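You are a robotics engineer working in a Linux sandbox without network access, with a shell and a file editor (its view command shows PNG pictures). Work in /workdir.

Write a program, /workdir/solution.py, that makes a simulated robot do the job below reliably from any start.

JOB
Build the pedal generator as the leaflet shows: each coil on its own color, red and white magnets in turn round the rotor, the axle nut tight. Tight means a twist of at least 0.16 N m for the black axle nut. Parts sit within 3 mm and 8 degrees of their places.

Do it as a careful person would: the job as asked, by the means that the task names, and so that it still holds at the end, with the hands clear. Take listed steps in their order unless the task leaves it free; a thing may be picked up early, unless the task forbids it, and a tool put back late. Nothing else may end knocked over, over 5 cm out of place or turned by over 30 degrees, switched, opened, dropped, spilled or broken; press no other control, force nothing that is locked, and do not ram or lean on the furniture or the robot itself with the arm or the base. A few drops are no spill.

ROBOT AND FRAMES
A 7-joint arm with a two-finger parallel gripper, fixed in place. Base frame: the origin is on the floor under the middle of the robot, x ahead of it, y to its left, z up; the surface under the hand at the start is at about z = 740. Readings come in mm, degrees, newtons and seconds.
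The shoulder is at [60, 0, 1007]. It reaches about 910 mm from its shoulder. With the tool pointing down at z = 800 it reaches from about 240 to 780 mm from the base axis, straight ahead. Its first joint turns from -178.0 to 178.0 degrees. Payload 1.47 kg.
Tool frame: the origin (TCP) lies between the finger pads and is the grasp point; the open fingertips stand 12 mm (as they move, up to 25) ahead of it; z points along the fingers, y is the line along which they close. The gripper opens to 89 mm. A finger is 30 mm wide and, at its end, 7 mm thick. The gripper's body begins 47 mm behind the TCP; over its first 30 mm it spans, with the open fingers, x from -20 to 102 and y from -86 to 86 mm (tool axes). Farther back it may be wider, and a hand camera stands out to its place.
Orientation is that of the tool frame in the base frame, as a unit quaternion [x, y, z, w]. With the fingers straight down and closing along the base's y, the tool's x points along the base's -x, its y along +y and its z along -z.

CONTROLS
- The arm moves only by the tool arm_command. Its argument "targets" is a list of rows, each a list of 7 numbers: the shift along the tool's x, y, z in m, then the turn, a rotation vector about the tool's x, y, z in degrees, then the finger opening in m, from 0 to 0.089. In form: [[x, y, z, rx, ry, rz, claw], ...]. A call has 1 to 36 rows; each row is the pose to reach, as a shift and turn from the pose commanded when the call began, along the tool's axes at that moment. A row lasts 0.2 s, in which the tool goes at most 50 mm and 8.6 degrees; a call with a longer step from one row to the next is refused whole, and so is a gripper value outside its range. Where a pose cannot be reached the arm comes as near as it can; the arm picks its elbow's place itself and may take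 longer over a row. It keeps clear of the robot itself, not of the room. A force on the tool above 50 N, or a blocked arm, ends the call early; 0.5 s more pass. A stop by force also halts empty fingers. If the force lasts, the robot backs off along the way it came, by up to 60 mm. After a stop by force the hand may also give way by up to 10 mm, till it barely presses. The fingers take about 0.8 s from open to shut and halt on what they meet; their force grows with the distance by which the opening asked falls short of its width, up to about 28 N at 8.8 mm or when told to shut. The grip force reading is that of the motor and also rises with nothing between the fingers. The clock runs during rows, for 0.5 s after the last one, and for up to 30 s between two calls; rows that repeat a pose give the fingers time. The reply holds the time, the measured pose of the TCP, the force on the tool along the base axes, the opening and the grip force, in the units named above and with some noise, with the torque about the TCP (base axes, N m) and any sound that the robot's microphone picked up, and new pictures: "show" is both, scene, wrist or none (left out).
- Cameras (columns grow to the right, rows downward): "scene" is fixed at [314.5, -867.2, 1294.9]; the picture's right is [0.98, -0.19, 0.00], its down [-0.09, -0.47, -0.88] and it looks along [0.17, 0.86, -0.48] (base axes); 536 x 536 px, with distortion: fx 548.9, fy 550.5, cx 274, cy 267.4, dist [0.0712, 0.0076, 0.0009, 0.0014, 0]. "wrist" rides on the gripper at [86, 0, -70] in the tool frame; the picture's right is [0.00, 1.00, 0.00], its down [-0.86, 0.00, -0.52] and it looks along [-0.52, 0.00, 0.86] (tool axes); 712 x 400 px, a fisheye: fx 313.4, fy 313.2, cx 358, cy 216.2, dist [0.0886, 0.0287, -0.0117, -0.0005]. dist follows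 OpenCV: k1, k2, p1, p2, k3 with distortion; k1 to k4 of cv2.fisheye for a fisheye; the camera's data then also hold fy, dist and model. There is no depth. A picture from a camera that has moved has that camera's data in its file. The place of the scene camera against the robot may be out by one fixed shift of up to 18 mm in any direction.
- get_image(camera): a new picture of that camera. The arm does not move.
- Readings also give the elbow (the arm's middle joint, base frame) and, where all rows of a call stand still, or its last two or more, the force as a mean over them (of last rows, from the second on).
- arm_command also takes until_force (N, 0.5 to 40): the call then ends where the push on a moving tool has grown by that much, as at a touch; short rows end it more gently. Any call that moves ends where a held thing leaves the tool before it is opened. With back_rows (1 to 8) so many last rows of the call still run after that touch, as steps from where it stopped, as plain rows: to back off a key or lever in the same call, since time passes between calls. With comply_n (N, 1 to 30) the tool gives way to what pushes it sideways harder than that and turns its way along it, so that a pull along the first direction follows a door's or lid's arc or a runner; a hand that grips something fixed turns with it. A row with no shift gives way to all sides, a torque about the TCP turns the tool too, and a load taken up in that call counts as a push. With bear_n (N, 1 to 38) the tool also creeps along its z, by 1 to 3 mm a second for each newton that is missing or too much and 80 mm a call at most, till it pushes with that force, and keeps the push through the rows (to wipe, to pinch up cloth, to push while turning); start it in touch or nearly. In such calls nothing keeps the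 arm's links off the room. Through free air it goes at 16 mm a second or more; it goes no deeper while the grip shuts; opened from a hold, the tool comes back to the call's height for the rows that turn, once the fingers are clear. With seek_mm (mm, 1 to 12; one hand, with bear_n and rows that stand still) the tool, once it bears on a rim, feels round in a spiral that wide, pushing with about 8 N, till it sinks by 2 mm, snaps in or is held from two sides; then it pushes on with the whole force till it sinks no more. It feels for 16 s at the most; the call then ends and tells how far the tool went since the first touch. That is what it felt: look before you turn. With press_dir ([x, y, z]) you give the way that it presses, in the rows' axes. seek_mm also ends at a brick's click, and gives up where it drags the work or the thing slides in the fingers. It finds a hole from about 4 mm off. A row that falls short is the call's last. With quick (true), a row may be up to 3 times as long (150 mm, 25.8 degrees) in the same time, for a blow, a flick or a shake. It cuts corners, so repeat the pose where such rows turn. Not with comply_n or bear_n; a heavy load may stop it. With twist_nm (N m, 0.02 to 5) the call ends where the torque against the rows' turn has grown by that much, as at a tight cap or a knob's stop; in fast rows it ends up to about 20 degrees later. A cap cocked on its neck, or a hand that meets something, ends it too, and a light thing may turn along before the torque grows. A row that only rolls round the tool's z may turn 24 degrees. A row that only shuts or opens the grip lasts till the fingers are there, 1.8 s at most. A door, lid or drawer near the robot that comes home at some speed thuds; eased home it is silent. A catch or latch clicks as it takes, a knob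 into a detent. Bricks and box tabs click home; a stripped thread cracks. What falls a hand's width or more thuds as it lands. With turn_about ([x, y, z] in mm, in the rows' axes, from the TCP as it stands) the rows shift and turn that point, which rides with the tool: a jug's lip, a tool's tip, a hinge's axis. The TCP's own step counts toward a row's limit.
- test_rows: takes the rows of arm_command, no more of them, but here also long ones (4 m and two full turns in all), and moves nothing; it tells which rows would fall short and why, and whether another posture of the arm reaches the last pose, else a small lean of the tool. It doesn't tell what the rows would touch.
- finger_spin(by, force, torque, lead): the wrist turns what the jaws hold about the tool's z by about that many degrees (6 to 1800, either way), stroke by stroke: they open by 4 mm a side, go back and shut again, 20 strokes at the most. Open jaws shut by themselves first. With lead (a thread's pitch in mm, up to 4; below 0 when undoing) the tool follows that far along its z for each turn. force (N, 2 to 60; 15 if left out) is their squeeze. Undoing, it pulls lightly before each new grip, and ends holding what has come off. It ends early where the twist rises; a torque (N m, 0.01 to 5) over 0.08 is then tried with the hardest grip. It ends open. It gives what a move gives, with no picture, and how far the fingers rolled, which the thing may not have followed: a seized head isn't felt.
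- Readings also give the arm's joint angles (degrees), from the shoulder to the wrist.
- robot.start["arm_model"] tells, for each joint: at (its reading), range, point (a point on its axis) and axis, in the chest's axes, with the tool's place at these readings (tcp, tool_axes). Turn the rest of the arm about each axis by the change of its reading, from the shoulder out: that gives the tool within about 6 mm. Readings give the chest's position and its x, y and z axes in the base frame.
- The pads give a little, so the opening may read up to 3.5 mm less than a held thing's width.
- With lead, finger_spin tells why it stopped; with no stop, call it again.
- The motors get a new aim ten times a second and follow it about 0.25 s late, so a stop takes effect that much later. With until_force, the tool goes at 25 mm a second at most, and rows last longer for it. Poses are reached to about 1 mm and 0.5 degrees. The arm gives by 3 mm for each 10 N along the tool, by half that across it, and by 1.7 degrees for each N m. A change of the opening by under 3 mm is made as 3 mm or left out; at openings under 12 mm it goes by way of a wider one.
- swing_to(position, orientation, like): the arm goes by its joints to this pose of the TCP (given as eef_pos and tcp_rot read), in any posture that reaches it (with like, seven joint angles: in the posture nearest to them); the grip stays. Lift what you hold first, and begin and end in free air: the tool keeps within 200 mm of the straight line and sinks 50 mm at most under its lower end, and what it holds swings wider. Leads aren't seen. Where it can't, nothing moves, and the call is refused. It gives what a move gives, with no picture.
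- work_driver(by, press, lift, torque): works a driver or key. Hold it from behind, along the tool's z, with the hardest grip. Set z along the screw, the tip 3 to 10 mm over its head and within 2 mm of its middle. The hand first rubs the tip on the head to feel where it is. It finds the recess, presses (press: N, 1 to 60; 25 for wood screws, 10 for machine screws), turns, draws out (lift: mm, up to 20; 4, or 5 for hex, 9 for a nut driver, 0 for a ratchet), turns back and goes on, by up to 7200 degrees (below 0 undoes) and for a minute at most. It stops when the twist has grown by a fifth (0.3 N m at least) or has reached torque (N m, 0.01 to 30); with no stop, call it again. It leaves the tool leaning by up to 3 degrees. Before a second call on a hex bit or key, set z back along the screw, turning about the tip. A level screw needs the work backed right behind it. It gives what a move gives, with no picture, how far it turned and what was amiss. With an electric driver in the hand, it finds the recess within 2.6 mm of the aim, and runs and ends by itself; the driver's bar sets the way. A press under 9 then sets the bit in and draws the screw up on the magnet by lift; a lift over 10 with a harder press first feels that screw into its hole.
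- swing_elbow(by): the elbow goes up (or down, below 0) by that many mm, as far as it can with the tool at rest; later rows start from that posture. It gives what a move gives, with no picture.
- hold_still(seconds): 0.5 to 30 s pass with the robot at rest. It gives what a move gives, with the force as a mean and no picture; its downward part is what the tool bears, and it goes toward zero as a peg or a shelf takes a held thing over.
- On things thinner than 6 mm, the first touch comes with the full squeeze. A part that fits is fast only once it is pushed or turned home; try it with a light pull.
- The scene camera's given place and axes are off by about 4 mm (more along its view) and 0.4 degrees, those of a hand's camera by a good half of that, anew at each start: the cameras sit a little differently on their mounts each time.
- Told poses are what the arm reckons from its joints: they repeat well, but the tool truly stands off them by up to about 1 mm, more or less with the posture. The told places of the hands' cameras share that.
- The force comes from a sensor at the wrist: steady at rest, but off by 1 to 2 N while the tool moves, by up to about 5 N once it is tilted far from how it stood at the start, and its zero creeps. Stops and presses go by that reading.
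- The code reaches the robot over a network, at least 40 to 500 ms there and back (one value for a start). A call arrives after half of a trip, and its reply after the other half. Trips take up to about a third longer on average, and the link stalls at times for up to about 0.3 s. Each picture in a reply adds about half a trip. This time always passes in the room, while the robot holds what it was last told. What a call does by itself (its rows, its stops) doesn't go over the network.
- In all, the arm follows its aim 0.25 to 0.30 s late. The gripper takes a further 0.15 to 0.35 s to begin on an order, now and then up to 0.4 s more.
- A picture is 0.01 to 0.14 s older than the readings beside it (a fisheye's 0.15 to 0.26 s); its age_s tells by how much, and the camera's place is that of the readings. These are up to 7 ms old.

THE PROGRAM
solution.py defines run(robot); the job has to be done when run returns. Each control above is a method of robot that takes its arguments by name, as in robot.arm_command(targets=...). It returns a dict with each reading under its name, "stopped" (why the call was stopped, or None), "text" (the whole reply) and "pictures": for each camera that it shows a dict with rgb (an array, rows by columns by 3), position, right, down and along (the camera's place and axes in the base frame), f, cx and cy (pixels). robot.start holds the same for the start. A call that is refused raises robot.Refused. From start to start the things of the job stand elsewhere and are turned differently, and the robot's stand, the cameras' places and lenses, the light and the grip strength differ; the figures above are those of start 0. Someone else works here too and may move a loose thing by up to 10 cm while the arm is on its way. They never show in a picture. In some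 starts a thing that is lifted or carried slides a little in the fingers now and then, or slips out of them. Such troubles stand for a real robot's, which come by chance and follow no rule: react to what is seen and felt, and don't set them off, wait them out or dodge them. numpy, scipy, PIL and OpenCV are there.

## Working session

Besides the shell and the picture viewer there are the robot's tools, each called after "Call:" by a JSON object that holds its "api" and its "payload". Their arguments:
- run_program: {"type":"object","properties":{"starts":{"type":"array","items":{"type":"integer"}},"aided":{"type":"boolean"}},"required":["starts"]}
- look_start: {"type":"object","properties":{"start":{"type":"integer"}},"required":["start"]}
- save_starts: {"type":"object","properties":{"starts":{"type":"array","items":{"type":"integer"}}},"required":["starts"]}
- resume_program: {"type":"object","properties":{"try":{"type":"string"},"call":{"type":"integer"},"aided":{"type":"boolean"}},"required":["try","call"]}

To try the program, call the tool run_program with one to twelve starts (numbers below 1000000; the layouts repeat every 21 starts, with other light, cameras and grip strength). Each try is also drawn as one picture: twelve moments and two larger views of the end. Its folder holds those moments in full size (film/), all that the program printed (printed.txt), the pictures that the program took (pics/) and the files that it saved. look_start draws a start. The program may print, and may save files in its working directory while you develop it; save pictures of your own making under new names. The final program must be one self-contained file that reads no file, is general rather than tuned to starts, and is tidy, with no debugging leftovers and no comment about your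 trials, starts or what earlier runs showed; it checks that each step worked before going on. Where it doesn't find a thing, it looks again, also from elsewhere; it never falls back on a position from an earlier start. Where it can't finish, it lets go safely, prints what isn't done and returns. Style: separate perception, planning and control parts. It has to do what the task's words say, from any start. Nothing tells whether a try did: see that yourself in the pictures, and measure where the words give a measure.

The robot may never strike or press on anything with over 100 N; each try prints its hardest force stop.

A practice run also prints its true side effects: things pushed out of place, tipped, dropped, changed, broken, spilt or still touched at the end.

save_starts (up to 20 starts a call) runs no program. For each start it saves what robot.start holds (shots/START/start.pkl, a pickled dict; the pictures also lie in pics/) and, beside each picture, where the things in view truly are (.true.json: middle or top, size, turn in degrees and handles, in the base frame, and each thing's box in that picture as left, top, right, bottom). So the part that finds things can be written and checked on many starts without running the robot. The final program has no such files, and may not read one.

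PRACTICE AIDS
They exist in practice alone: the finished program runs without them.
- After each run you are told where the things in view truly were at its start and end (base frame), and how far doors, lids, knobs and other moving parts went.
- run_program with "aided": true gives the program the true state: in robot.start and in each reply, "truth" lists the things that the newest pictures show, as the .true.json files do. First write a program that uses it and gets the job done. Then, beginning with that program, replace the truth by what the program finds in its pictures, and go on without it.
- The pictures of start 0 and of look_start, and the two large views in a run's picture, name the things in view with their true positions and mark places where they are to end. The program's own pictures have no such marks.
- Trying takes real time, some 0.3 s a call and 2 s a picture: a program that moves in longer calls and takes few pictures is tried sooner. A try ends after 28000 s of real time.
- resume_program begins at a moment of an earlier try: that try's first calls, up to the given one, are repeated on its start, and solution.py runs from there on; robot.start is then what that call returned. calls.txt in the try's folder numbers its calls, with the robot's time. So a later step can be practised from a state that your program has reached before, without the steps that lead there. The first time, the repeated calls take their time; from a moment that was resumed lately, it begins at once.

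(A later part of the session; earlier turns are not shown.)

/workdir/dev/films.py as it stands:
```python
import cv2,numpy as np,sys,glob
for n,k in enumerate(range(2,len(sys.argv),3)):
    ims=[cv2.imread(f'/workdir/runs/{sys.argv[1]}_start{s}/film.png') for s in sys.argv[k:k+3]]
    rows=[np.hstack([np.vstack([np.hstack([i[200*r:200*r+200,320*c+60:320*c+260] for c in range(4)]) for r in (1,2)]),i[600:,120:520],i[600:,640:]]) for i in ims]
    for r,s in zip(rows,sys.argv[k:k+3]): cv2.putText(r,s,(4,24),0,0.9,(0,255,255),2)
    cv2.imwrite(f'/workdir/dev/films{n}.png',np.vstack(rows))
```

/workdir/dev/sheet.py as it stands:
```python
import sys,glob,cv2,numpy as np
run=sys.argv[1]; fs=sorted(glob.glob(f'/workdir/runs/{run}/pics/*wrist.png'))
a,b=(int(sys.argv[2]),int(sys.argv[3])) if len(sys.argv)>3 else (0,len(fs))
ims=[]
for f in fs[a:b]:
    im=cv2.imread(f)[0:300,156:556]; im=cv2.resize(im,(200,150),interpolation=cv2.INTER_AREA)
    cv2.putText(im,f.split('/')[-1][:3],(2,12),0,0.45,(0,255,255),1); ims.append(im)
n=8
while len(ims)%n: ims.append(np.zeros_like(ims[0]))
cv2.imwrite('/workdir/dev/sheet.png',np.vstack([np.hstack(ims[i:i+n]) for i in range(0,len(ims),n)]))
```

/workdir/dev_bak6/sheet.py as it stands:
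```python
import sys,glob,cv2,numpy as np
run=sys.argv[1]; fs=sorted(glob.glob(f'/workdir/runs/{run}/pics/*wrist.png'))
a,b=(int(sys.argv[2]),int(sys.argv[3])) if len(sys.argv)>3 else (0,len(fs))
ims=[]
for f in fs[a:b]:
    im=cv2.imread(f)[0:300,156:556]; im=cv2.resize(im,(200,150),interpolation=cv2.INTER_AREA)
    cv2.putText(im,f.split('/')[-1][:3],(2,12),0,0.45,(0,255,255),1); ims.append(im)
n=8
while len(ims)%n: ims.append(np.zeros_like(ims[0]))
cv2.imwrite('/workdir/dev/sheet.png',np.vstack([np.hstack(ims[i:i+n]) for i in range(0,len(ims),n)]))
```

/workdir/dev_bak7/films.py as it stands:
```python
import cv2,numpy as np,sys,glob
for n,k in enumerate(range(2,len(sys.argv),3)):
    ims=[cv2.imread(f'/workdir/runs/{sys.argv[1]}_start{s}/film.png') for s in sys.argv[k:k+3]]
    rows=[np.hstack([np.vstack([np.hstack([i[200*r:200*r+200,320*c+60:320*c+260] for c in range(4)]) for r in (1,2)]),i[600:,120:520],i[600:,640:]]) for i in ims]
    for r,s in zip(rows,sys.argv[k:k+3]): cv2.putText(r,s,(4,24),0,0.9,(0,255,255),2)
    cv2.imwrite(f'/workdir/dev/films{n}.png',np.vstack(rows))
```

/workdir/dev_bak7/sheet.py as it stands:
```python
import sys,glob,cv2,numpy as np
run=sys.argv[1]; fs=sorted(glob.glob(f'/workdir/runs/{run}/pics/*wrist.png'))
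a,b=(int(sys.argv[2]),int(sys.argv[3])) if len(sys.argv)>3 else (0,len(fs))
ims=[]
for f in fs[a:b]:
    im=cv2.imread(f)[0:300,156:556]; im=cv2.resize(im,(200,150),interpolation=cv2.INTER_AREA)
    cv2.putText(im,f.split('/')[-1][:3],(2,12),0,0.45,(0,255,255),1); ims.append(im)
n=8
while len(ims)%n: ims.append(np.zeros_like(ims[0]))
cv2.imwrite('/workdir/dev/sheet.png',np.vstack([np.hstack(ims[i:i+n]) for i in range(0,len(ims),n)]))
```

View /workdir/dev/sheet.png

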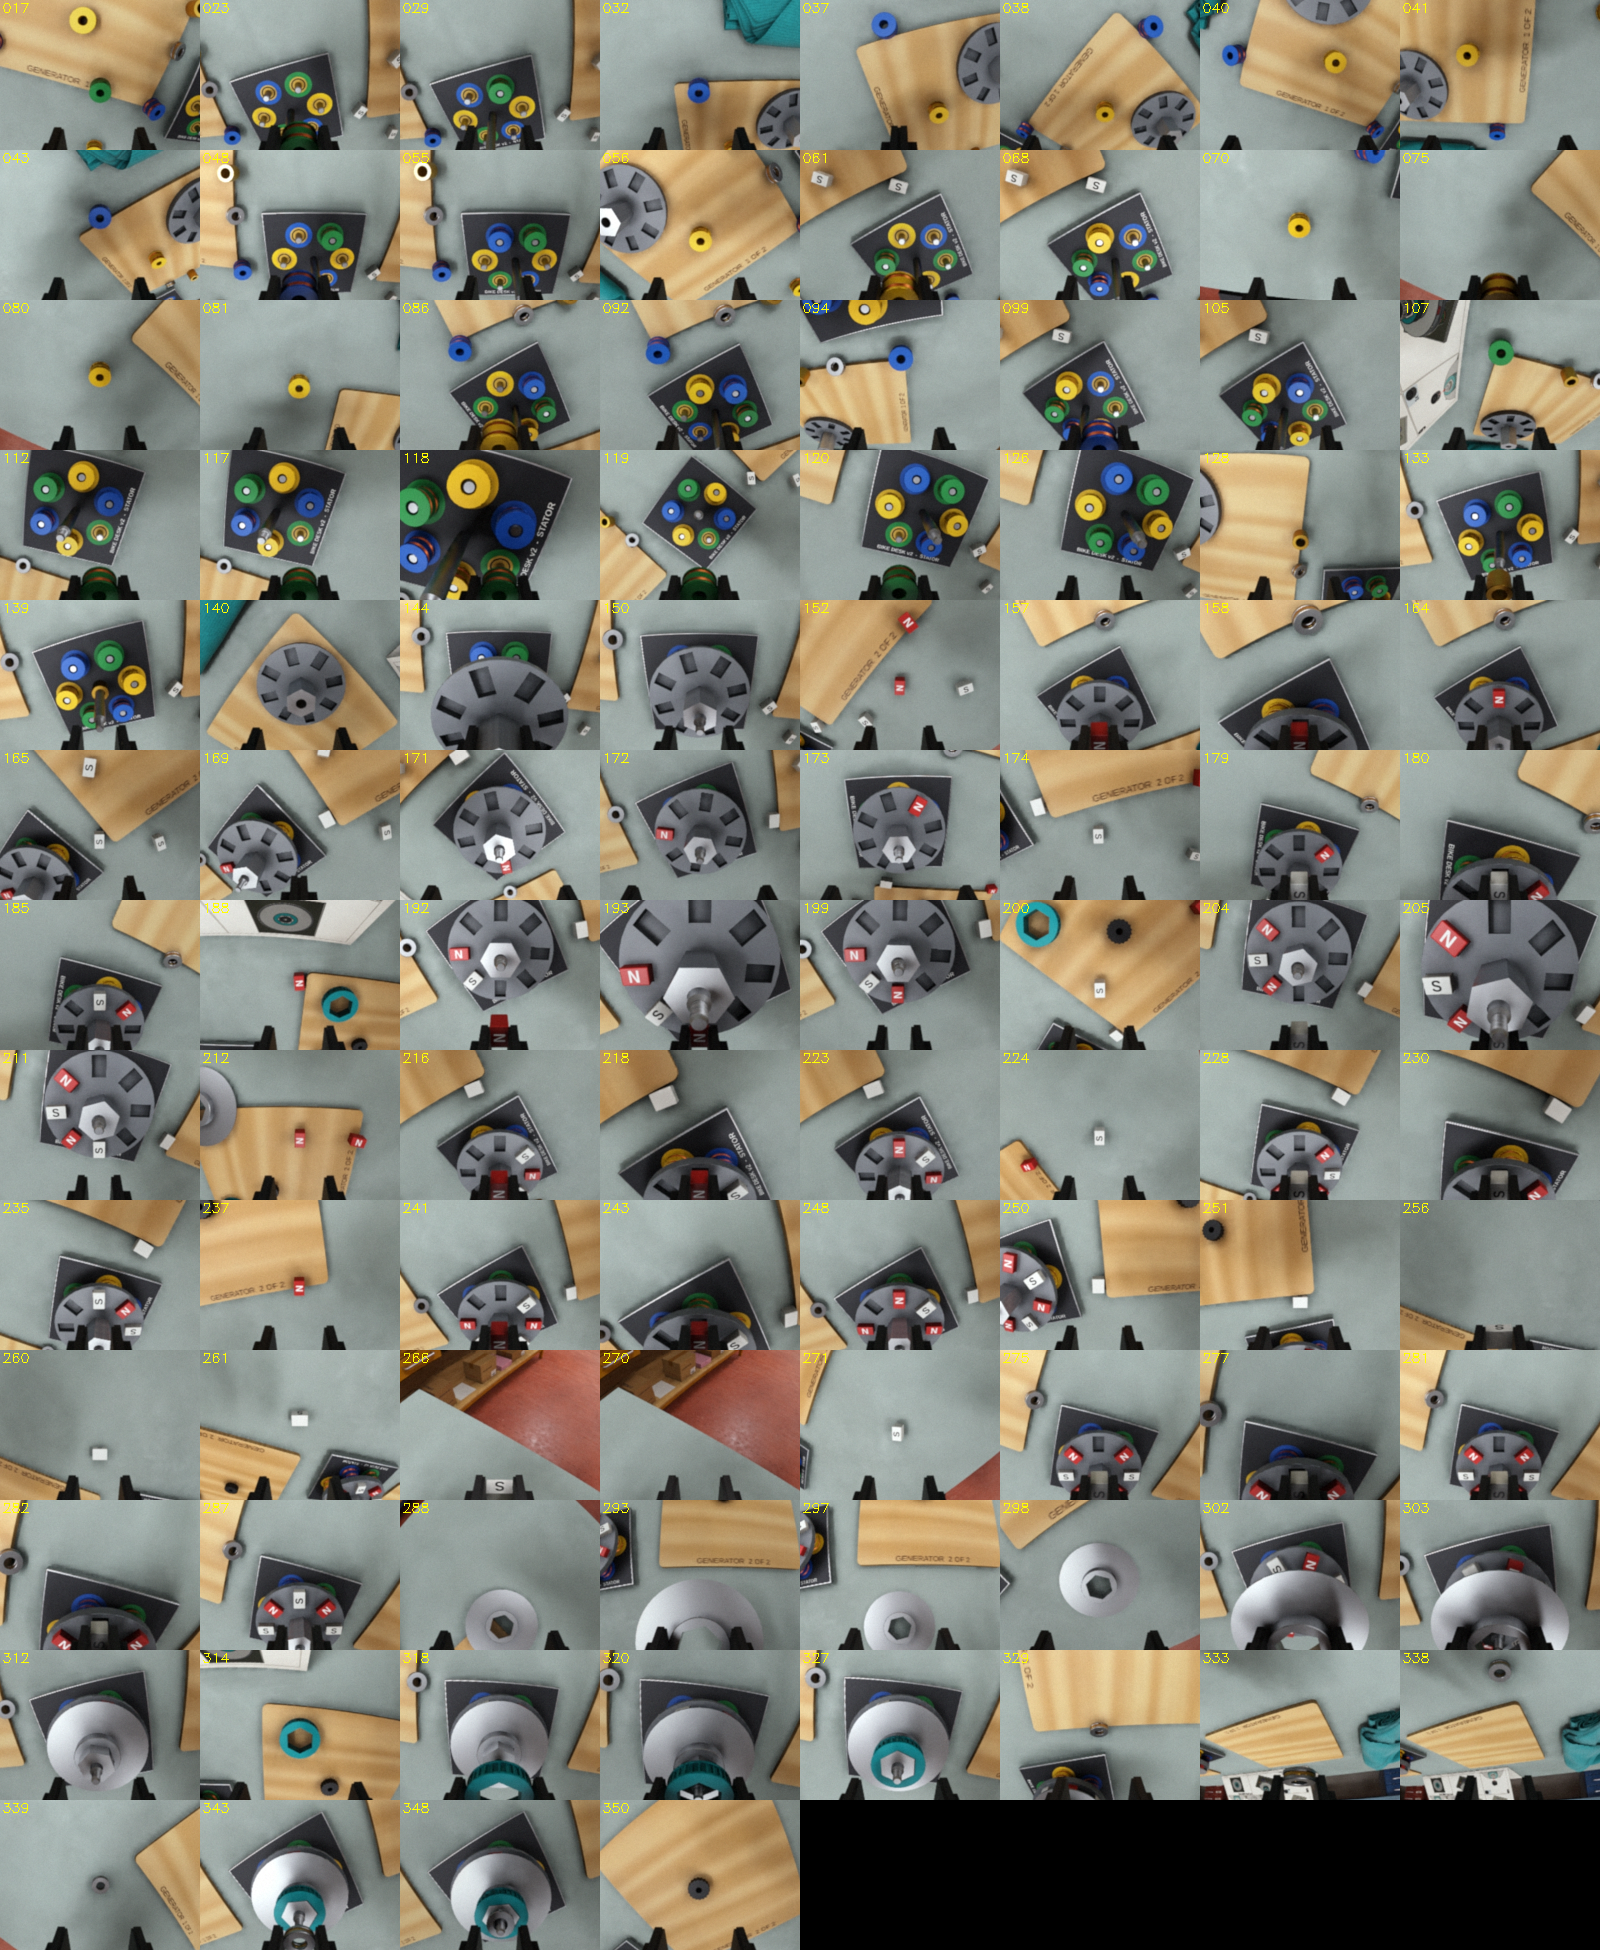

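Call:
{"api": "run_program", "payload": {"starts": [70,73,74,76,77,79,81]}}

```text
start 70: the program ran to its end; ended at 750 s after 295 calls; force stops 0; side effects: none; picture: runs/045_start70/film.png
truly, at the start (base frame, mm): stator plate middle [583.0, -76.0, 794.0], turned 158.0 degrees; yellow coil middle [640.0, 64.0, 758.0], turned -97.0 degrees; green coil middle [610.0, 249.0, 758.0], turned 17.0 degrees; blue coil middle [529.0, 142.0, 758.0], turned 27.0 degrees; yellow coil middle [343.0, 99.0, 750.0], turned 128.0 degrees; green coil middle [418.0, 102.0, 750.0], turned 52.0 degrees; blue coil middle [504.0, 259.0, 758.0], turned -89.0 degrees; brass axle sleeve middle [485.0, 36.0, 751.0], turned 4.0 degrees; magnet rotor middle [714.0, 254.0, 774.0], turned -83.0 degrees; north magnet middle [622.0, -314.0, 756.0], turned -73.0 degrees; south magnet middle [602.0, -359.0, 756.0], turned -134.0 degrees; north magnet middle [553.0, -399.0, 756.0], turned -90.0 degrees; south magnet middle [587.0, -411.0, 756.0], turned 150.0 degrees; north magnet middle [479.0, -403.0, 756.0], turned 123.0 degrees; south magnet middle [478.0, -248.0, 756.0], turned -176.0 degrees; north magnet middle [412.0, -284.0, 748.0], turned -59.0 degrees
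truly, at the end (base frame, mm): stator plate middle [583.0, -76.0, 794.0], turned 158.0 degrees; blue coil middle [590.0, -121.0, 763.0], turned 21.0 degrees; yellow coil middle [541.0, -58.0, 763.0], turned 104.0 degrees; green coil middle [547.0, -105.0, 763.0], turned -25.0 degrees; magnet rotor middle [583.0, -76.0, 800.0], turned -96.0 degrees; north magnet middle [578.0, -121.0, 786.0], turned -96.0 degrees; south magnet middle [547.0, -105.0, 786.0], turned -141.0 degrees; steel keeper disc middle [583.0, -76.0, 802.0], turned 144.0 degrees; teal drive pulley middle [583.0, -76.0, 817.0], turned 25.0 degrees; thrust bearing middle [583.0, -76.0, 830.0], turned 148.0 degrees; black axle nut middle [583.0, -76.0, 843.0], turned -20.0 degrees; pedal generator leaflet middle [859.0, -80.0, 873.0], turned -88.0 degrees; magnet kit board middle [595.0, -315.0, 744.0], turned -90.0 degrees; coil kit board middle [599.0, 186.0, 744.0], turned -89.0 degrees
Trying again: the fingers have not closed on the rotor as they should.
The generator is built, and its nut is tight.

start 73: the program ran to its end; ended at 680 s after 266 calls; force stops 0; side effects: none; picture: runs/045_start73/film.png
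truly, at the start (base frame, mm): stator plate middle [542.0, -73.0, 794.0], turned -88.0 degrees; yellow coil middle [555.0, 185.0, 758.0], turned -90.0 degrees; green coil middle [656.0, 142.0, 758.0], turned 2.0 degrees; blue coil middle [630.0, 273.0, 758.0], turned 43.0 degrees; yellow coil middle [371.0, 129.0, 750.0], turned -163.0 degrees; green coil middle [426.0, 140.0, 750.0], turned -7.0 degrees; blue coil middle [501.0, 260.0, 758.0], turned -90.0 degrees; brass axle sleeve middle [452.0, 50.0, 751.0], turned -86.0 degrees; magnet rotor middle [741.0, 273.0, 772.0], turned -96.0 degrees; north magnet middle [566.0, -225.0, 756.0], turned -143.0 degrees; south magnet middle [627.0, -212.0, 756.0], turned -158.0 degrees; north magnet middle [706.0, -268.0, 756.0], turned 169.0 degrees; south magnet middle [493.0, -204.0, 753.0], turned -47.0 degrees; north magnet middle [508.0, -357.0, 756.0], turned 80.0 degrees; south magnet middle [364.0, -237.0, 748.0], turned -22.0 degrees; north magnet middle [351.0, -358.0, 748.0], turned -126.0 degrees
truly, at the end (base frame, mm): stator plate middle [542.0, -73.0, 794.0], turned -88.0 degrees; magnet rotor middle [542.0, -73.0, 800.0], turned -142.0 degrees; steel keeper disc middle [543.0, -73.0, 802.0], turned -142.0 degrees; teal drive pulley middle [542.0, -73.0, 817.0], turned 158.0 degrees; thrust bearing middle [543.0, -73.0, 830.0], turned 129.0 degrees; black axle nut middle [542.0, -73.0, 843.0], turned 131.0 degrees; coil kit board middle [595.0, 185.0, 744.0], turned -90.0 degrees; magnet kit board middle [611.0, -330.0, 744.0], turned -86.0 degrees; pedal generator leaflet middle [865.0, -65.0, 873.0], turned -90.0 degrees
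The generator is built, and its nut is tight.

start 74: the program ran to its end; ended at 776 s after 297 calls; force stops 0; side effects: none; picture: runs/045_start74/film.png
truly, at the start (base frame, mm): stator plate middle [653.0, -66.0, 794.0], turned -90.0 degrees; yellow coil middle [727.0, 54.0, 756.0], turned 144.0 degrees; green coil middle [543.0, 62.0, 758.0], turned -102.0 degrees; blue coil middle [619.0, 75.0, 758.0], turned -10.0 degrees; yellow coil middle [479.0, 117.0, 750.0], turned -23.0 degrees; green coil middle [359.0, 141.0, 750.0], turned -3.0 degrees; blue coil middle [551.0, 260.0, 758.0], turned -90.0 degrees; brass axle sleeve middle [740.0, 110.0, 759.0], turned -90.0 degrees; magnet rotor middle [792.0, 263.0, 772.0], turned -80.0 degrees; north magnet middle [618.0, -455.0, 753.0], turned -77.0 degrees; south magnet middle [639.0, -301.0, 756.0], turned -4.0 degrees; north magnet middle [613.0, -405.0, 756.0], turned -89.0 degrees; south magnet middle [653.0, -174.0, 748.0], turned -125.0 degrees; north magnet middle [588.0, -359.0, 756.0], turned -176.0 degrees; south magnet middle [505.0, -223.0, 748.0], turned -46.0 degrees; north magnet middle [459.0, -396.0, 748.0], turned 50.0 degrees
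truly, at the end (base frame, mm): stator plate middle [653.0, -66.0, 794.0], turned -90.0 degrees; blue coil middle [613.0, -89.0, 763.0], turned -126.0 degrees; yellow coil middle [653.0, -112.0, 763.0], turned -89.0 degrees; magnet rotor middle [653.0, -66.0, 800.0], turned -102.0 degrees; steel keeper disc middle [652.0, -67.0, 802.0], turned 138.0 degrees; teal drive pulley middle [652.0, -66.0, 817.0], turned -101.0 degrees; thrust bearing middle [653.0, -66.0, 830.0], turned 125.0 degrees; black axle nut middle [653.0, -66.0, 843.0], turned 60.0 degrees; pedal generator leaflet middle [912.0, -86.0, 873.0], turned -87.0 degrees; coil kit board middle [645.0, 185.0, 744.0], turned -90.0 degrees; magnet kit board middle [653.0, -320.0, 744.0], turned -89.0 degrees
Trying again: the yellow coil has slipped out of the fingers.
Trying again: the cover has slipped out of the fingers.
The generator is built, and its nut is tight.

start 76: the program ran to its end; ended at 916 s after 397 calls; force stops 0; side effects: none; picture: runs/045_start76/film.png
truly, at the start (base frame, mm): stator plate middle [521.0, -51.0, 794.0], turned -76.0 degrees; yellow coil middle [583.0, 237.0, 758.0], turned -86.0 degrees; green coil middle [735.0, 146.0, 755.0], turned -105.0 degrees; blue coil middle [682.0, 122.0, 758.0], turned -58.0 degrees; yellow coil middle [411.0, 114.0, 750.0], turned 130.0 degrees; green coil middle [491.0, 104.0, 758.0], turned -80.0 degrees; blue coil middle [501.0, 260.0, 758.0], turned -90.0 degrees; brass axle sleeve middle [705.0, 40.0, 751.0], turned -65.0 degrees; magnet rotor middle [735.0, 285.0, 773.0], turned 0.0 degrees; north magnet middle [595.0, -202.0, 756.0], turned 129.0 degrees; south magnet middle [469.0, -173.0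, 748.0], turned 152.0 degrees; north magnet middle [569.0, -367.0, 756.0], turned 144.0 degrees; south magnet middle [448.0, -200.0, 747.0], turned 83.0 degrees; north magnet middle [385.0, -295.0, 748.0], turned 70.0 degrees; south magnet middle [501.0, -231.0, 756.0], turned -90.0 degrees; north magnet middle [503.0, -365.0, 756.0], turned -10.0 degrees
truly, at the end (base frame, mm): stator plate middle [521.0, -51.0, 794.0], turned -76.0 degrees; yellow coil middle [532.0, -96.0, 763.0], turned 77.0 degrees; blue coil middle [488.0, -83.0, 763.0], turned -164.0 degrees; magnet rotor middle [520.0, -51.0, 800.0], turned -1.0 degrees; north magnet middle [519.0, -97.0, 786.0], turned 88.0 degrees; south magnet middle [487.0, -82.0, 786.0], turned -136.0 degrees; steel keeper disc middle [521.0, -50.0, 802.0], turned -121.0 degrees; teal drive pulley middle [521.0, -50.0, 817.0], turned 59.0 degrees; thrust bearing middle [521.0, -51.0, 830.0], turned 69.0 degrees; black axle nut middle [521.0, -51.0, 843.0], turned 80.0 degrees; coil kit board middle [595.0, 185.0, 744.0], turned -90.0 degrees; magnet kit board middle [595.0, -315.0, 744.0], turned -90.0 degrees; pedal generator leaflet middle [873.0, -46.0, 873.0], turned -89.0 degrees
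Trying again: the green coil has slipped out of the fingers.
Trying again: the stator isn't where it was.
Trying again: the stator isn't where it was.
Trying again: the green coil has slipped out of the fingers.
Trying again: the red magnet has slipped out of the fingers.
Trying again: the fingers have not closed on the red magnet as they should.
The generator is built, and its nut is tight.

start 77: the program ran to its end; ended at 653 s after 264 calls; force stops 0; side effects: none; picture: runs/045_start77/film.png
truly, at the start (base frame, mm): stator plate middle [528.0, 31.0, 794.0], turned 4.0 degrees; yellow coil middle [732.0, 143.0, 750.0], turned -114.0 degrees; green coil middle [627.0, 222.0, 758.0], turned -160.0 degrees; blue coil middle [537.0, 171.0, 758.0], turned 39.0 degrees; yellow coil middle [484.0, 271.0, 758.0], turned 104.0 degrees; green coil middle [375.0, 210.0, 750.0], turned -131.0 degrees; blue coil middle [501.0, 360.0, 758.0], turned -90.0 degrees; brass axle sleeve middle [662.0, 135.0, 751.0], turned 176.0 degrees; magnet rotor middle [627.0, 363.0, 774.0], turned -143.0 degrees; north magnet middle [627.0, -144.0, 756.0], turned 50.0 degrees; south magnet middle [512.0, -78.0, 748.0], turned 72.0 degrees; north magnet middle [535.0, -337.0, 756.0], turned 105.0 degrees; south magnet middle [664.0, -218.0, 756.0], turned -10.0 degrees; north magnet middle [392.0, -316.0, 748.0], turned 82.0 degrees; south magnet middle [476.0, -122.0, 756.0], turned 25.0 degrees; north magnet middle [451.0, -290.0, 748.0], turned -38.0 degrees
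truly, at the end (base frame, mm): stator plate middle [528.0, 31.0, 794.0], turned 4.0 degrees; green coil middle [508.0, -11.0, 763.0], turned 150.0 degrees; yellow coil middle [482.0, 28.0, 763.0], turned 67.0 degrees; blue coil middle [554.0, -7.0, 763.0], turned -142.0 degrees; magnet rotor middle [527.0, 31.0, 800.0], turned 174.0 degrees; north magnet middle [523.0, -15.0, 786.0], turned -96.0 degrees; south magnet middle [492.0, 2.0, 786.0], turned 39.0 degrees; steel keeper disc middle [527.0, 30.0, 802.0], turned -126.0 degrees; teal drive pulley middle [527.0, 30.0, 817.0], turned 174.0 degrees; thrust bearing middle [528.0, 31.0, 830.0], turned 132.0 degrees; black axle nut middle [528.0, 31.0, 843.0], turned 106.0 degrees; magnet kit board middle [601.0, -217.0, 744.0], turned -91.0 degrees; coil kit board middle [595.0, 285.0, 744.0], turned -90.0 degrees; pedal generator leaflet middle [876.0, 49.0, 873.0], turned -90.0 degrees
The generator is built, and its nut is tight.

start 79: the program ran to its end; ended at 706 s after 266 calls; force stops 0; side effects: none; picture: runs/045_start79/film.png
truly, at the start (base frame, mm): stator plate middle [530.0, -19.0, 794.0], turned -76.0 degrees; yellow coil middle [737.0, 161.0, 754.0], turned -89.0 degrees; green coil middle [518.0, 287.0, 758.0], turned -43.0 degrees; blue coil middle [553.0, 138.0, 758.0], turned 79.0 degrees; yellow coil middle [381.0, 163.0, 750.0], turned -39.0 degrees; green coil middle [439.0, 180.0, 750.0], turned 10.0 degrees; blue coil middle [508.0, 366.0, 756.0], turned -32.0 degrees; brass axle sleeve middle [485.0, 112.0, 759.0], turned -96.0 degrees; magnet rotor middle [675.0, 279.0, 774.0], turned -74.0 degrees; north magnet middle [627.0, -144.0, 756.0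], turned -169.0 degrees; south magnet middle [568.0, -145.0, 756.0], turned -107.0 degrees; north magnet middle [572.0, -346.0, 756.0], turned -89.0 degrees; south magnet middle [564.0, -242.0, 756.0], turned -122.0 degrees; north magnet middle [449.0, -304.0, 748.0], turned 146.0 degrees; south magnet middle [453.0, -194.0, 748.0], turned -49.0 degrees; north magnet middle [452.0, -235.0, 748.0], turned 175.0 degrees
truly, at the end (base frame, mm): stator plate middle [530.0, -19.0, 794.0], turned -76.0 degrees; yellow coil middle [542.0, -64.0, 763.0], turned -97.0 degrees; green coil middle [486.0, -6.0, 763.0], turned 17.0 degrees; blue coil middle [497.0, -51.0, 763.0], turned -157.0 degrees; magnet rotor middle [531.0, -19.0, 800.0], turned -110.0 degrees; north magnet middle [515.0, -63.0, 786.0], turned -110.0 degrees; south magnet middle [489.0, -39.0, 786.0], turned 27.0 degrees; steel keeper disc middle [531.0, -19.0, 802.0], turned -110.0 degrees; teal drive pulley middle [531.0, -20.0, 817.0], turned -110.0 degrees; thrust bearing middle [530.0, -19.0, 830.0], turned 168.0 degrees; black axle nut middle [530.0, -19.0, 843.0], turned 137.0 degrees; magnet kit board middle [612.0, -261.0, 744.0], turned -89.0 degrees; coil kit board middle [595.0, 235.0, 744.0], turned -90.0 degrees; pedal generator leaflet middle [874.0, 12.0, 873.0], turned -90.0 degrees
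The generator is built, and its nut is tight.

start 81: the program ran to its end; ended at 1352 s after 456 calls; force stops 0; side effects: none; picture: runs/045_start81/film.png
truly, at the start (base frame, mm): stator plate middle [550.0, 35.0, 794.0], turned -90.0 degrees; yellow coil middle [554.0, 281.0, 758.0], turned -93.0 degrees; green coil middle [471.0, 152.0, 755.0], turned 25.0 degrees; blue coil middle [569.0, 167.0, 758.0], turned -68.0 degrees; yellow coil middle [497.0, 208.0, 758.0], turned -93.0 degrees; green coil middle [499.0, 256.0, 758.0], turned 85.0 degrees; blue coil middle [504.0, 358.0, 758.0], turned -93.0 degrees; brass axle sleeve middle [644.0, 227.0, 759.0], turned -133.0 degrees; magnet rotor middle [656.0, 329.0, 774.0], turned -81.0 degrees; north magnet middle [600.0, -99.0, 756.0], turned 68.0 degrees; south magnet middle [563.0, -171.0, 756.0], turned 105.0 degrees; north magnet middle [548.0, -302.0, 756.0], turned -91.0 degrees; south magnet middle [526.0, -73.0, 748.0], turned 21.0 degrees; north magnet middle [502.0, -241.0, 756.0], turned -84.0 degrees; south magnet middle [419.0, -146.0, 748.0], turned -19.0 degrees; north magnet middle [443.0, -304.0, 751.0], turned 169.0 degrees
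truly, at the end (base frame, mm): stator plate middle [550.0, 35.0, 794.0], turned -90.0 degrees; yellow coil middle [551.0, -11.0, 763.0], turned -164.0 degrees; blue coil middle [511.0, 12.0, 763.0], turned 162.0 degrees; magnet rotor middle [550.0, 35.0, 800.0], turned -108.0 degrees; south magnet middle [509.0, 14.0, 786.0], turned -152.0 degrees; north magnet middle [536.0, -9.0, 786.0], turned -108.0 degrees; steel keeper disc middle [550.0, 35.0, 802.0], turned 12.0 degrees; teal drive pulley middle [550.0, 34.0, 817.0], turned -168.0 degrees; thrust bearing middle [760.0, 150.0, 753.0], turned -10.0 degrees; black axle nut middle [608.0, -147.0, 755.0], turned -91.0 degrees; magnet kit board middle [592.0, -219.0, 744.0], turned -91.0 degrees; coil kit board middle [594.0, 279.0, 744.0], turned -93.0 degrees; pedal generator leaflet middle [873.0, 8.0, 873.0], turned -91.0 degrees
Trying again: the fingers have not closed on the blue coil as they should.
Trying again: the bearing has slipped out of the fingers.
Trying again: the bearing has slipped out of the fingers.
Trying again: no bearing is found.
Trying again: the fingers have not closed on the bearing as they should.
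Trying again: no bearing is found.
Trying again: no bearing is found.
Trying again: no bearing is found.
Trying again: no bearing is found.
Trying again: no bearing is found.
Trying again: no bearing is found.
Trying again: no bearing is found.
Trying again: no bearing is found.
Trying again: no bearing is found.
Trying again: no bearing is found.
Trying again: no bearing is found.
Trying again: no bearing is found.
Trying again: no bearing is found.
Trying again: there is no way to take the bearing.
Stopped: 'int' object has no attribute 'shape'. Not done: bearing, nut.
```

```bash
cd /workdir; python3 dev/films.py 045 70 73 74 76 77 79; ls runs/045_start81/pics/*wrist.png | wc -l; ls runs/045_start81/pics/*wrist.png | sed 's/.*\///; s/_wrist.png//' | tr '\n' ' '; python3 dev/sheet.py 045_start81 88 184
```

```text
285
000 001 002 004 005 006 008 009 010 012 013 018 025 027 032 039 041 046 053 055 060 067 069 074 080 083 090 091 092 094 099 105 107 112 116 118 122 123 128 134 136 141 142 148 149 153 154 160 161 166 167 173 174 178 179 185 186 191 192 197 198 203 204 209 212 216 221 222 226 227 233 234 238 239 245 247 251 252 259 260 267 270 274 275 284 286 290 291 292 293 294 299 300 301 302 303 304 305 306 308 309 310 311 312 313 314 315 316 318 319 320 321 322 323 324 325 326 333 334 335 336 338 339 340 341 342 343 344 345 346 347 348 349 351 352 353 354 355 356 357 358 359 360 361 362 364 365 366 367 368 369 370 371 372 373 374 375 377 378 379 380 381 382 383 384 385 386 387 388 390 391 392 393 394 395 396 397 398 399 400 401 403 404 405 406 407 408 409 410 411 412 413 414 416 417 418 419 420 421 422 423 424 425 426 427 429 430 431 432 433 434 435 436 437 438 439 440 442 443 444 445 446 447 448 449 450 451 452 453 454 455 457 458 459 460 461 462 463 464 465 466 467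 468 469 470 471 473 474 475 476 477 478 479 480 481 482 483 484 485 486 487 488 490 491 492 493 494 495 496 497 498 499 500 501 502 503 504 506 507 508 509 510 511 512 513 
```

View /workdir/runs/045_start81/film.png

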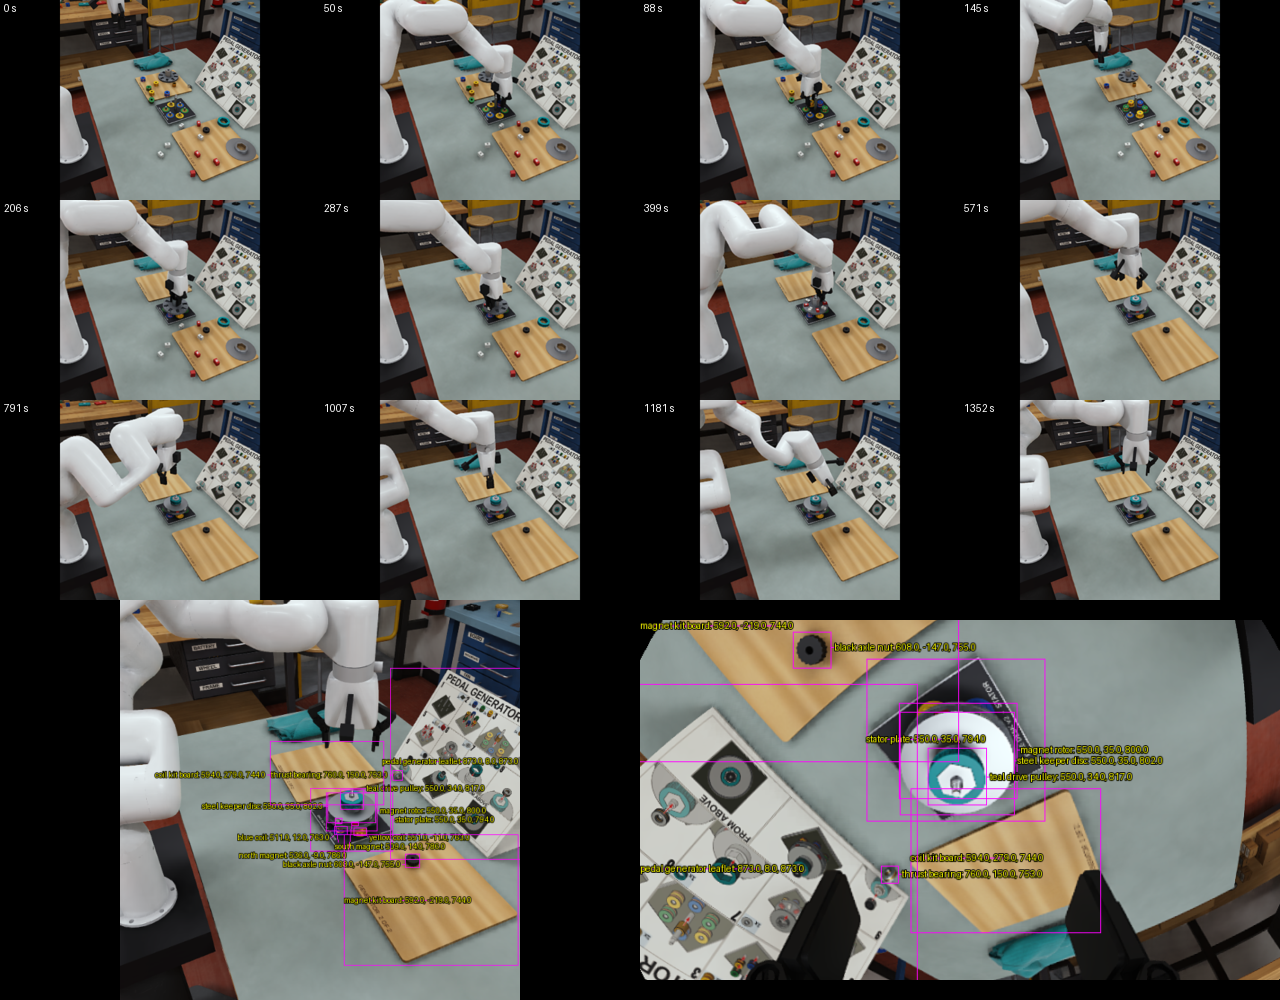

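View /workdir/dev/sheet.png

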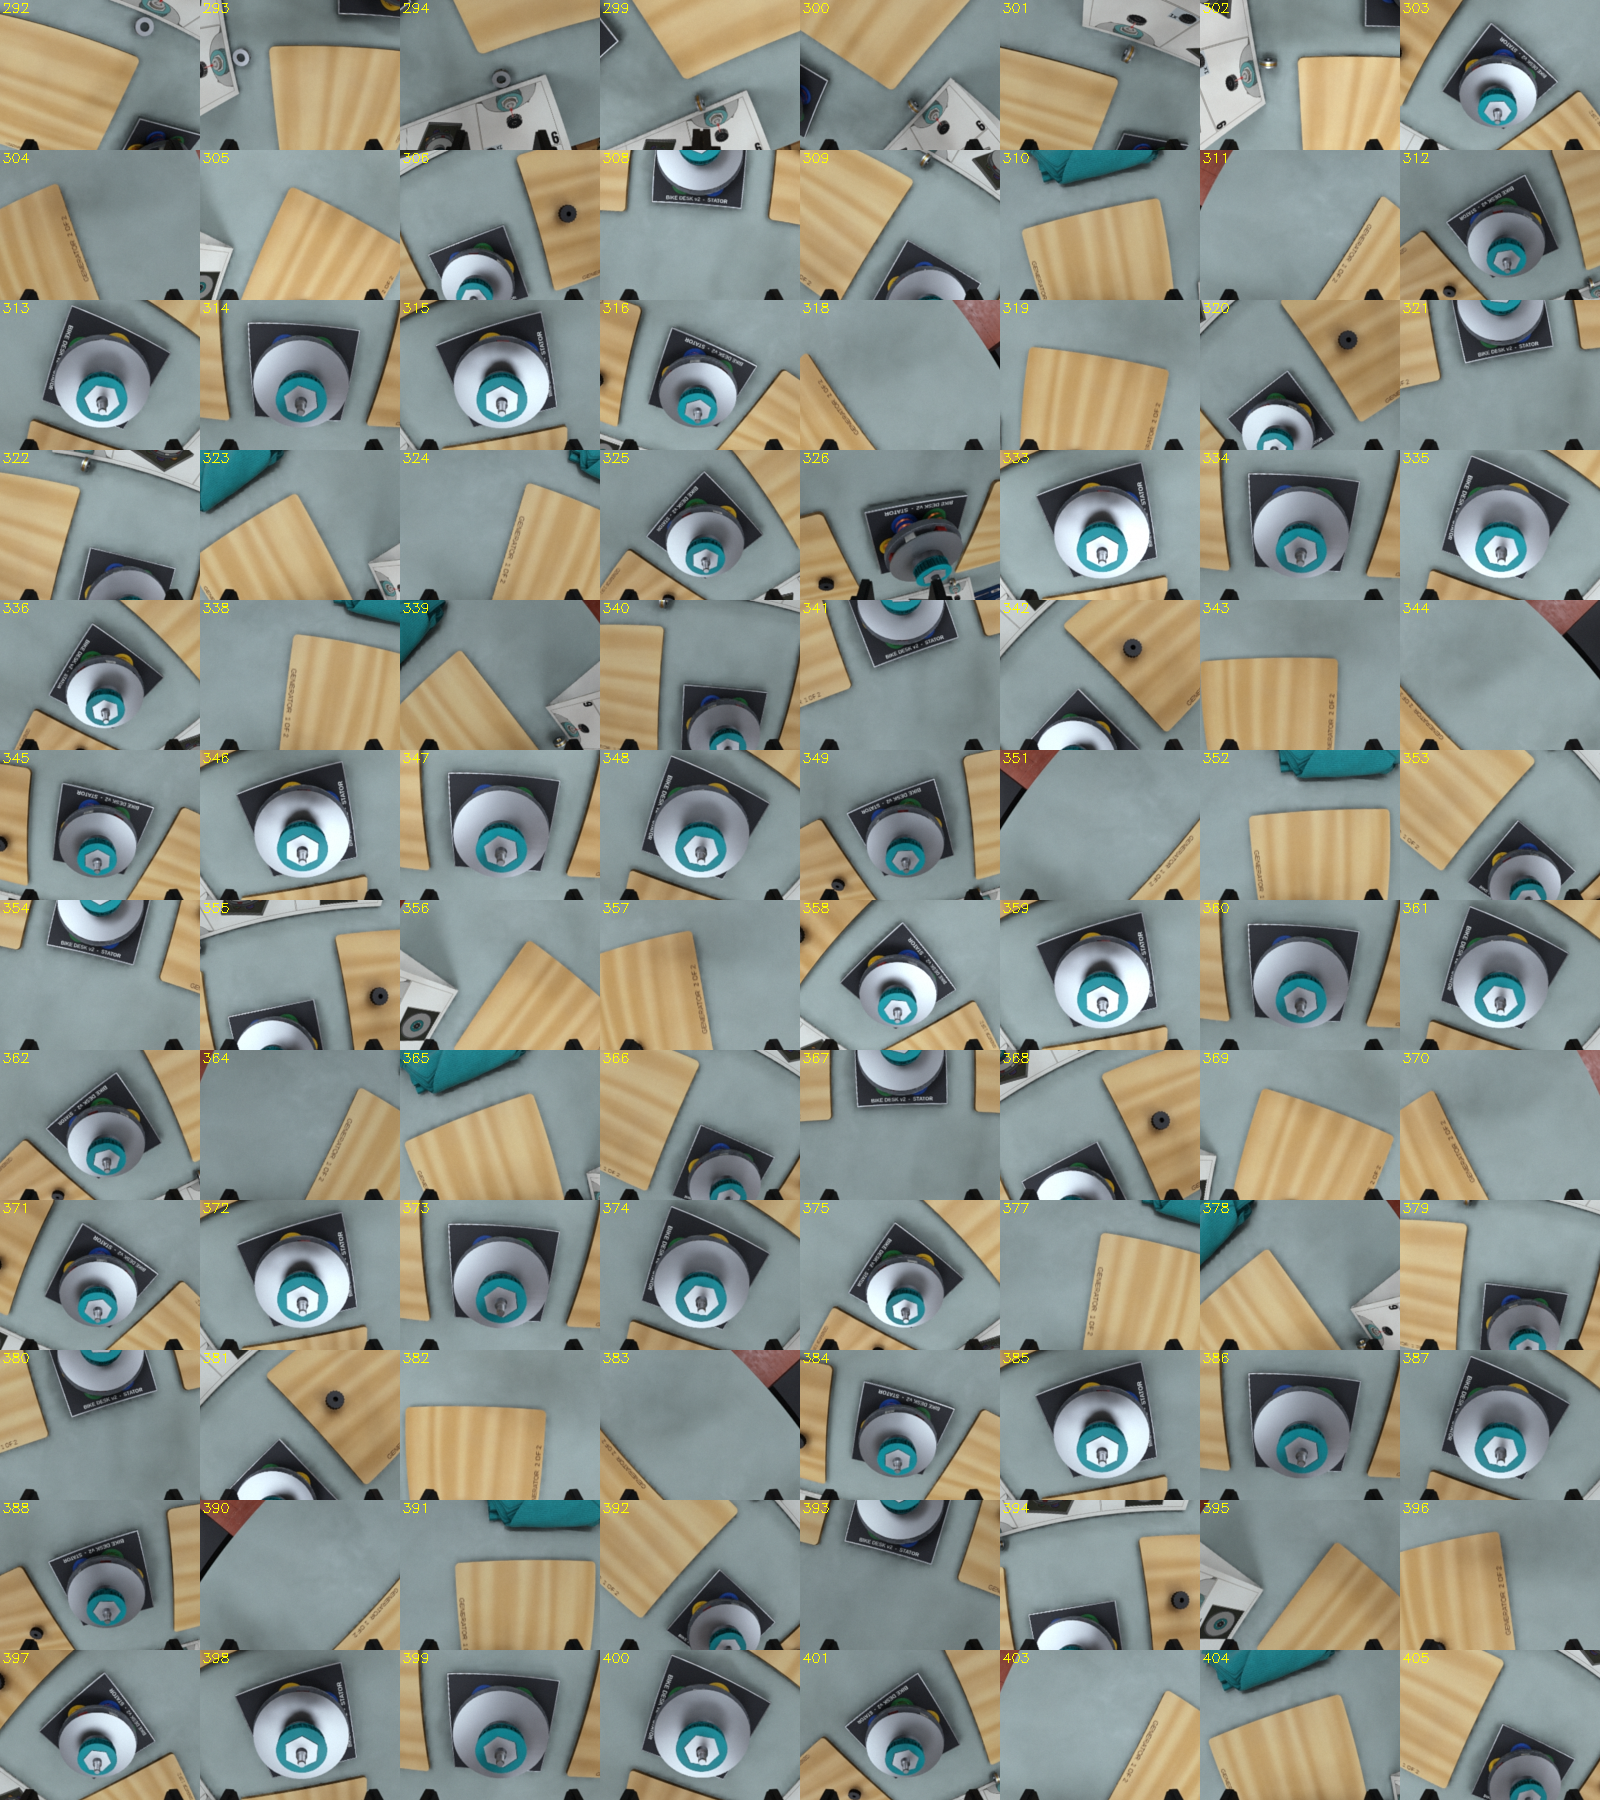

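```bash
cd /workdir/dev; cat vw.py; cat lg.py; cat ../runs/045_start81/pics/300_wrist.json; cat ../runs/045_start81/pics/000_wrist.json
```

```text
CAMERA_SEAT = np.array([85.7, 0.0, -70.3])
TABLE_COLOUR = np.array([0.56, 0.61, 0.59])
# Middle and spread of the hue, range of the saturation, and least brightness.
HUES = {"red": (0, 12, 0.5, 2, 0.15), "blue": (222, 16, 0.45, 2, 0.2), "green": (128, 22, 0.4, 2, 0.2),
        "yellow": (50, 9, 0.62, 2, 0.35), "teal": (182, 14, 0.45, 2, 0.15), "brass": (40, 18, 0.58, 2, 0.15),
        "wood": (36, 10, 0.25, 0.58, 0.35)}


def fingertip(opening):
    """How far the fingertips stand ahead of the TCP; the fingers swing on links of 55 mm."""
    return np.sqrt(55.0 ** 2 - (opening / 2 - 9.0) ** 2) - 30.0


def finger_solids(opening):
    tip, inner, solids = fingertip(opening), opening / 2, []
    for side in (-1, 1):
        solids += [box((-15.5, side * inner, tip - 16), (15.5, side * (inner + 7), tip)),
                   box((-15.5, side * inner, tip - 62), (15.5, side * (inner + 13), tip - 15)),
                   box((-16, side * inner, tip - 85), (16, side * (inner + 22), tip - 40)),
                   box((-8, side * inner, tip - 100), (8, side * (inner + 42), tip - 52))]
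    return solids


class View:
    """One picture of the wrist camera, with the lens model and the hand that stands in its way."""

    def __init__(self, picture, tool, opening):
        self.rgb = np.asarray(picture["rgb"])
        self.focal = np.array([picture["f"], picture["fy"]])
        self.centre = np.array([picture["cx"], picture["cy"]])
        self.lens = np.asarray(picture["dist"], float)
        axes = Rotation.from_matrix(np.array([picture[k] for k in ("right", "down", "along")]).T).as_matrix()
        self.told = frame(carry(tool, CAMERA_SEAT), axes)
        self.told_tool, self.opening = tool, opening
        self.remount(np.eye(4))

    def compact(self):
        """Frees the images that are derived from the picture; they are made anew when needed."""
        for name in ("image", "colours", "edge_maps"):
            vars(self).pop(name, None)

    @cached_property
    def image(self):
        return cv2.GaussianBlur(self.rgb.astype(np.float32), (0, 0), 0.7)

    @cached_property
    def colours(self):
        """A mask for each colour of the job, with the table top as the white balance."""
        red, green, blue = self.image.transpose(2, 0, 1)
        table = (np.ptp(self.image, axis=2) < 0.25 * green) & (green > 70) & (green > 0.5125 * (red + blue))
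        balance = np.median(self.image[table], 0) if table.mean() > 0.02 else TABLE_COLOUR * 255
        even = np.float32(self.image * (TABLE_COLOUR / balance))
        hue, saturation, value = cv2.cvtColor(even, cv2.COLOR_RGB2HSV).transpose(2, 0, 1)
        masks = {name: (np.abs(wrap(hue - middle)) < spread) & (saturation > low) & (saturation < high) & (value > dim)
                 for name, (middle, spread, low, high, dim) in HUES.items()}
        pale = even.min(2)
        greenish = even[..., 1] > 0.515 * (even[..., 0] + even[..., 2])
        masks["table"] = greenish & (saturation < 0.2) & (value > 0.3) & (value < 0.75)
        masks["steel"] = ~greenish & (saturation < 0.25) & (value > 0.25)
        masks["white"] = (saturation < 0.2) & (pale > 0.4) & (masks["steel"] | (pale > 0.68))
        masks["paper"] = (saturation < 0.15) & (pale > 0.68)
        masks["black"] = (value < 0.34) & (np.ptp(even, axis=2) < 0.07)
        masks["plate"] = masks["black"] | masks["blue"] | masks["green"] | masks["yellow"]
        masks["generator"] = masks["plate"] | masks["steel"] | masks["teal"]
        return {name: mask.astype(np.uint8) for name, mask in masks.items()}

    @cached_property
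    def edge_maps(self):
        """How well an edge is shown at or near each pixel, for each of eight directions of its normal."""
        across, down = (cv2.Sobel(self.image, -1, *order, scale=0.125) for order in ((1, 0), (0, 1)))
        xx, yy, xy = (across * across).sum(2), (down * down).sum(2), (across * down).sum(2)
        slope, direction = np.sqrt(xx + yy), np.arctan2(2 * xy, xx - yy)
        strength = slope * slope / (slope * slope + 60)
        maps = [strength * np.maximum(np.cos(direction - np.float32(k * np.pi / 4)), 0) for k in range(8)]
        return np.uint8(255 * np.array([cv2.GaussianBlur(one, (0, 0), 0.8) for one in maps]))

    def remount(self, correction):
        """Applies a correction of the camera's seat on the hand."""
        self.pose = self.told @ correction
        self.eye = self.pose[:3, 3]
        self.fingers = [solid.moved(self.told_tool) for solid in finger_solids(self.opening)]
        self.finger_row = self.project(np.vstack([solid.corners() for solid in self.fingers]))[:, 1].min() - 8

    def bend(self, angle):
        a2, k = angle * angle, self.lens
        return angle * (1 + a2 * (k[0] + a2 * (k[1] + a2 * (k[2] + a2 * k[3]))))

    def project(self, points):
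        q = (points - self.eye) @ self.pose[:3, :3]
        off = np.hypot(q[..., 0], q[..., 1]) + 1e-9
        angle = np.minimum(np.arctan2(off, q[..., 2]), 1.4)
        return q[..., :2] * (self.bend(angle) / off)[..., None] * self.focal + self.centre

    def rays(self, pixels):
        q = (np.asarray(pixels, float) - self.centre) / self.focal
        bent = np.linalg.norm(q, axis=-1, keepdims=True) + 1e-9
        table = np.linspace(0, 1.4, 400)
        angle = np.interp(bent, self.bend(table), table)
        return np.concatenate([q / bent * np.sin(angle), np.cos(angle)], -1) @ self.pose[:3, :3].T

    def on_level(self, pixels, z):
        rays = self.rays(pixels)
        return self.eye + rays * (z - self.eye[2]) / np.minimum(rays[..., 2:], -1e-3)

    def shows(self, points, blockers=()):
        pixels = self.project(points)
        seen = np.all((pixels > 3) & (pixels < np.array(self.rgb.shape[1::-1]) - 4), -1)
        seen &= np.linalg.norm((pixels - self.centre) / self.focal, axis=-1) < 1.15
        aside = np.abs((points - self.told_tool[:3, 3]) @ self.told_tool[:3, 1])
        doubtful = seen & (pixels[..., 1] > self.finger_row) & (aside > self.opening / 2 + 2)
        if doubtful.any():
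            seen[doubtful] = ~np.any([solid.hides(points[doubtful], self.eye, 1.2) for solid in self.fingers], 0)
        for solid in blockers:
            seen &= ~solid.hides(points, self.eye, 0.8)
        return seen

    def sample(self, image, pixels):
        flat = pixels.reshape(len(pixels), -1, 2).astype(np.float32)
        values = cv2.remap(image, flat, None, cv2.INTER_LINEAR, borderMode=cv2.BORDER_REPLICATE)
        return values.reshape(pixels.shape[:-1] + image.shape[2:])

    def outline(self, shape, pose, blockers=()):
        """The shape's visible edge samples: their points (shape's frame), pixels and normals in the picture."""
        points, tangents = shape.visible(carry(invert(pose), self.eye))
        seen = self.shows(carry(pose, points), blockers)
        points, tangents = points[seen], tangents[seen]
        pixels = self.project(carry(pose, points))
        along = unit(self.project(carry(pose, points + 0.2 * tangents)) - pixels)
        return points, pixels, along[:, ::-1] * (1, -1)

    def find_edges(self, pixels, normals, reach):
        """For each sample, the offset along its normal to the likeliest edge within reach, and its strength."""
        steps = np.arange(-np.ceil(2 * reach) - 2, np.ceil(2 * reach) + 3) / 2
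        grid = pixels[:, None, None] + normals[:, None, None] * steps[:, None, None] \
            + (normals[:, ::-1] * (1, -1))[:, None, None] * np.array([-1.2, 0, 1.2])[:, None]
        profile = self.sample(self.image, grid).mean(2)
        slope = np.linalg.norm(profile[:, 2:] - profile[:, :-2], axis=-1)
        before, here, after = slope[:, :-2], slope[:, 1:-1], slope[:, 2:]
        strength = here / (here + 10) * ((here >= before) & (here > after))
        best = np.argmax(strength * np.exp(-(steps[2:-2] / reach) ** 2), 1)
        pick = np.arange(len(best)), best
        fine = (after - before)[pick] / np.maximum(4 * (2 * here - before - after)[pick], 1e-3)
        return steps[2:-2][best] + np.clip(fine, -0.25, 0.25), strength[pick]
from data import *
def loadlog(run):
    L=pickle.load(open(glob.glob(f'/workdir/runs/{run}*/log.pkl')[0],'rb')); b=Builder(type('R',(),dict(start=L['start']))); last=list(L['snaps'].values())[-1]
    restore(b,dict(last,nviews=len(L['pics'])),L['pics']); return b,L
def over(v,items,c,w=200,size=600):
    k=size/w; M=np.array([[k,0,size/2-k*c[0]],[0,k,size/2-k*c[1]]]); im=cv2.warpAffine(v.rgb,M,(size,size),flags=cv2.INTER_CUBIC)
    for i,(kind,pose) in enumerate(items):
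        for p in v.outline(kind.shape,pose)[1]: cv2.circle(im,tuple(np.round(M@[*p,1]).astype(int)),1,[(255,0,255),(0,255,255),(255,255,0)][i%3],-1)
    return im
{"position": [670.7, 242.0, 975.4], "right": [0.818, 0.5752, 0.0024], "down": [0.4911, -0.7007, 0.5175], "along": [0.2994, -0.4221, -0.8557], "f": 313.4, "cx": 358.0, "cy": 216.2, "fy": 313.2, "dist": [0.0886, 0.0287, -0.0117, -0.0005], "model": "fisheye", "age_s": 0.176}{"position": [293.5, 267.6, 1202.7], "right": [0.0017, 1.0, -0.002], "down": [0.8547, -0.0004, 0.5192], "along": [0.5192, -0.0027, -0.8547], "f": 313.4, "cx": 358.0, "cy": 216.2, "fy": 313.2, "dist": [0.0886, 0.0287, -0.0117, -0.0005], "model": "fisheye", "age_s": 0.174}
```

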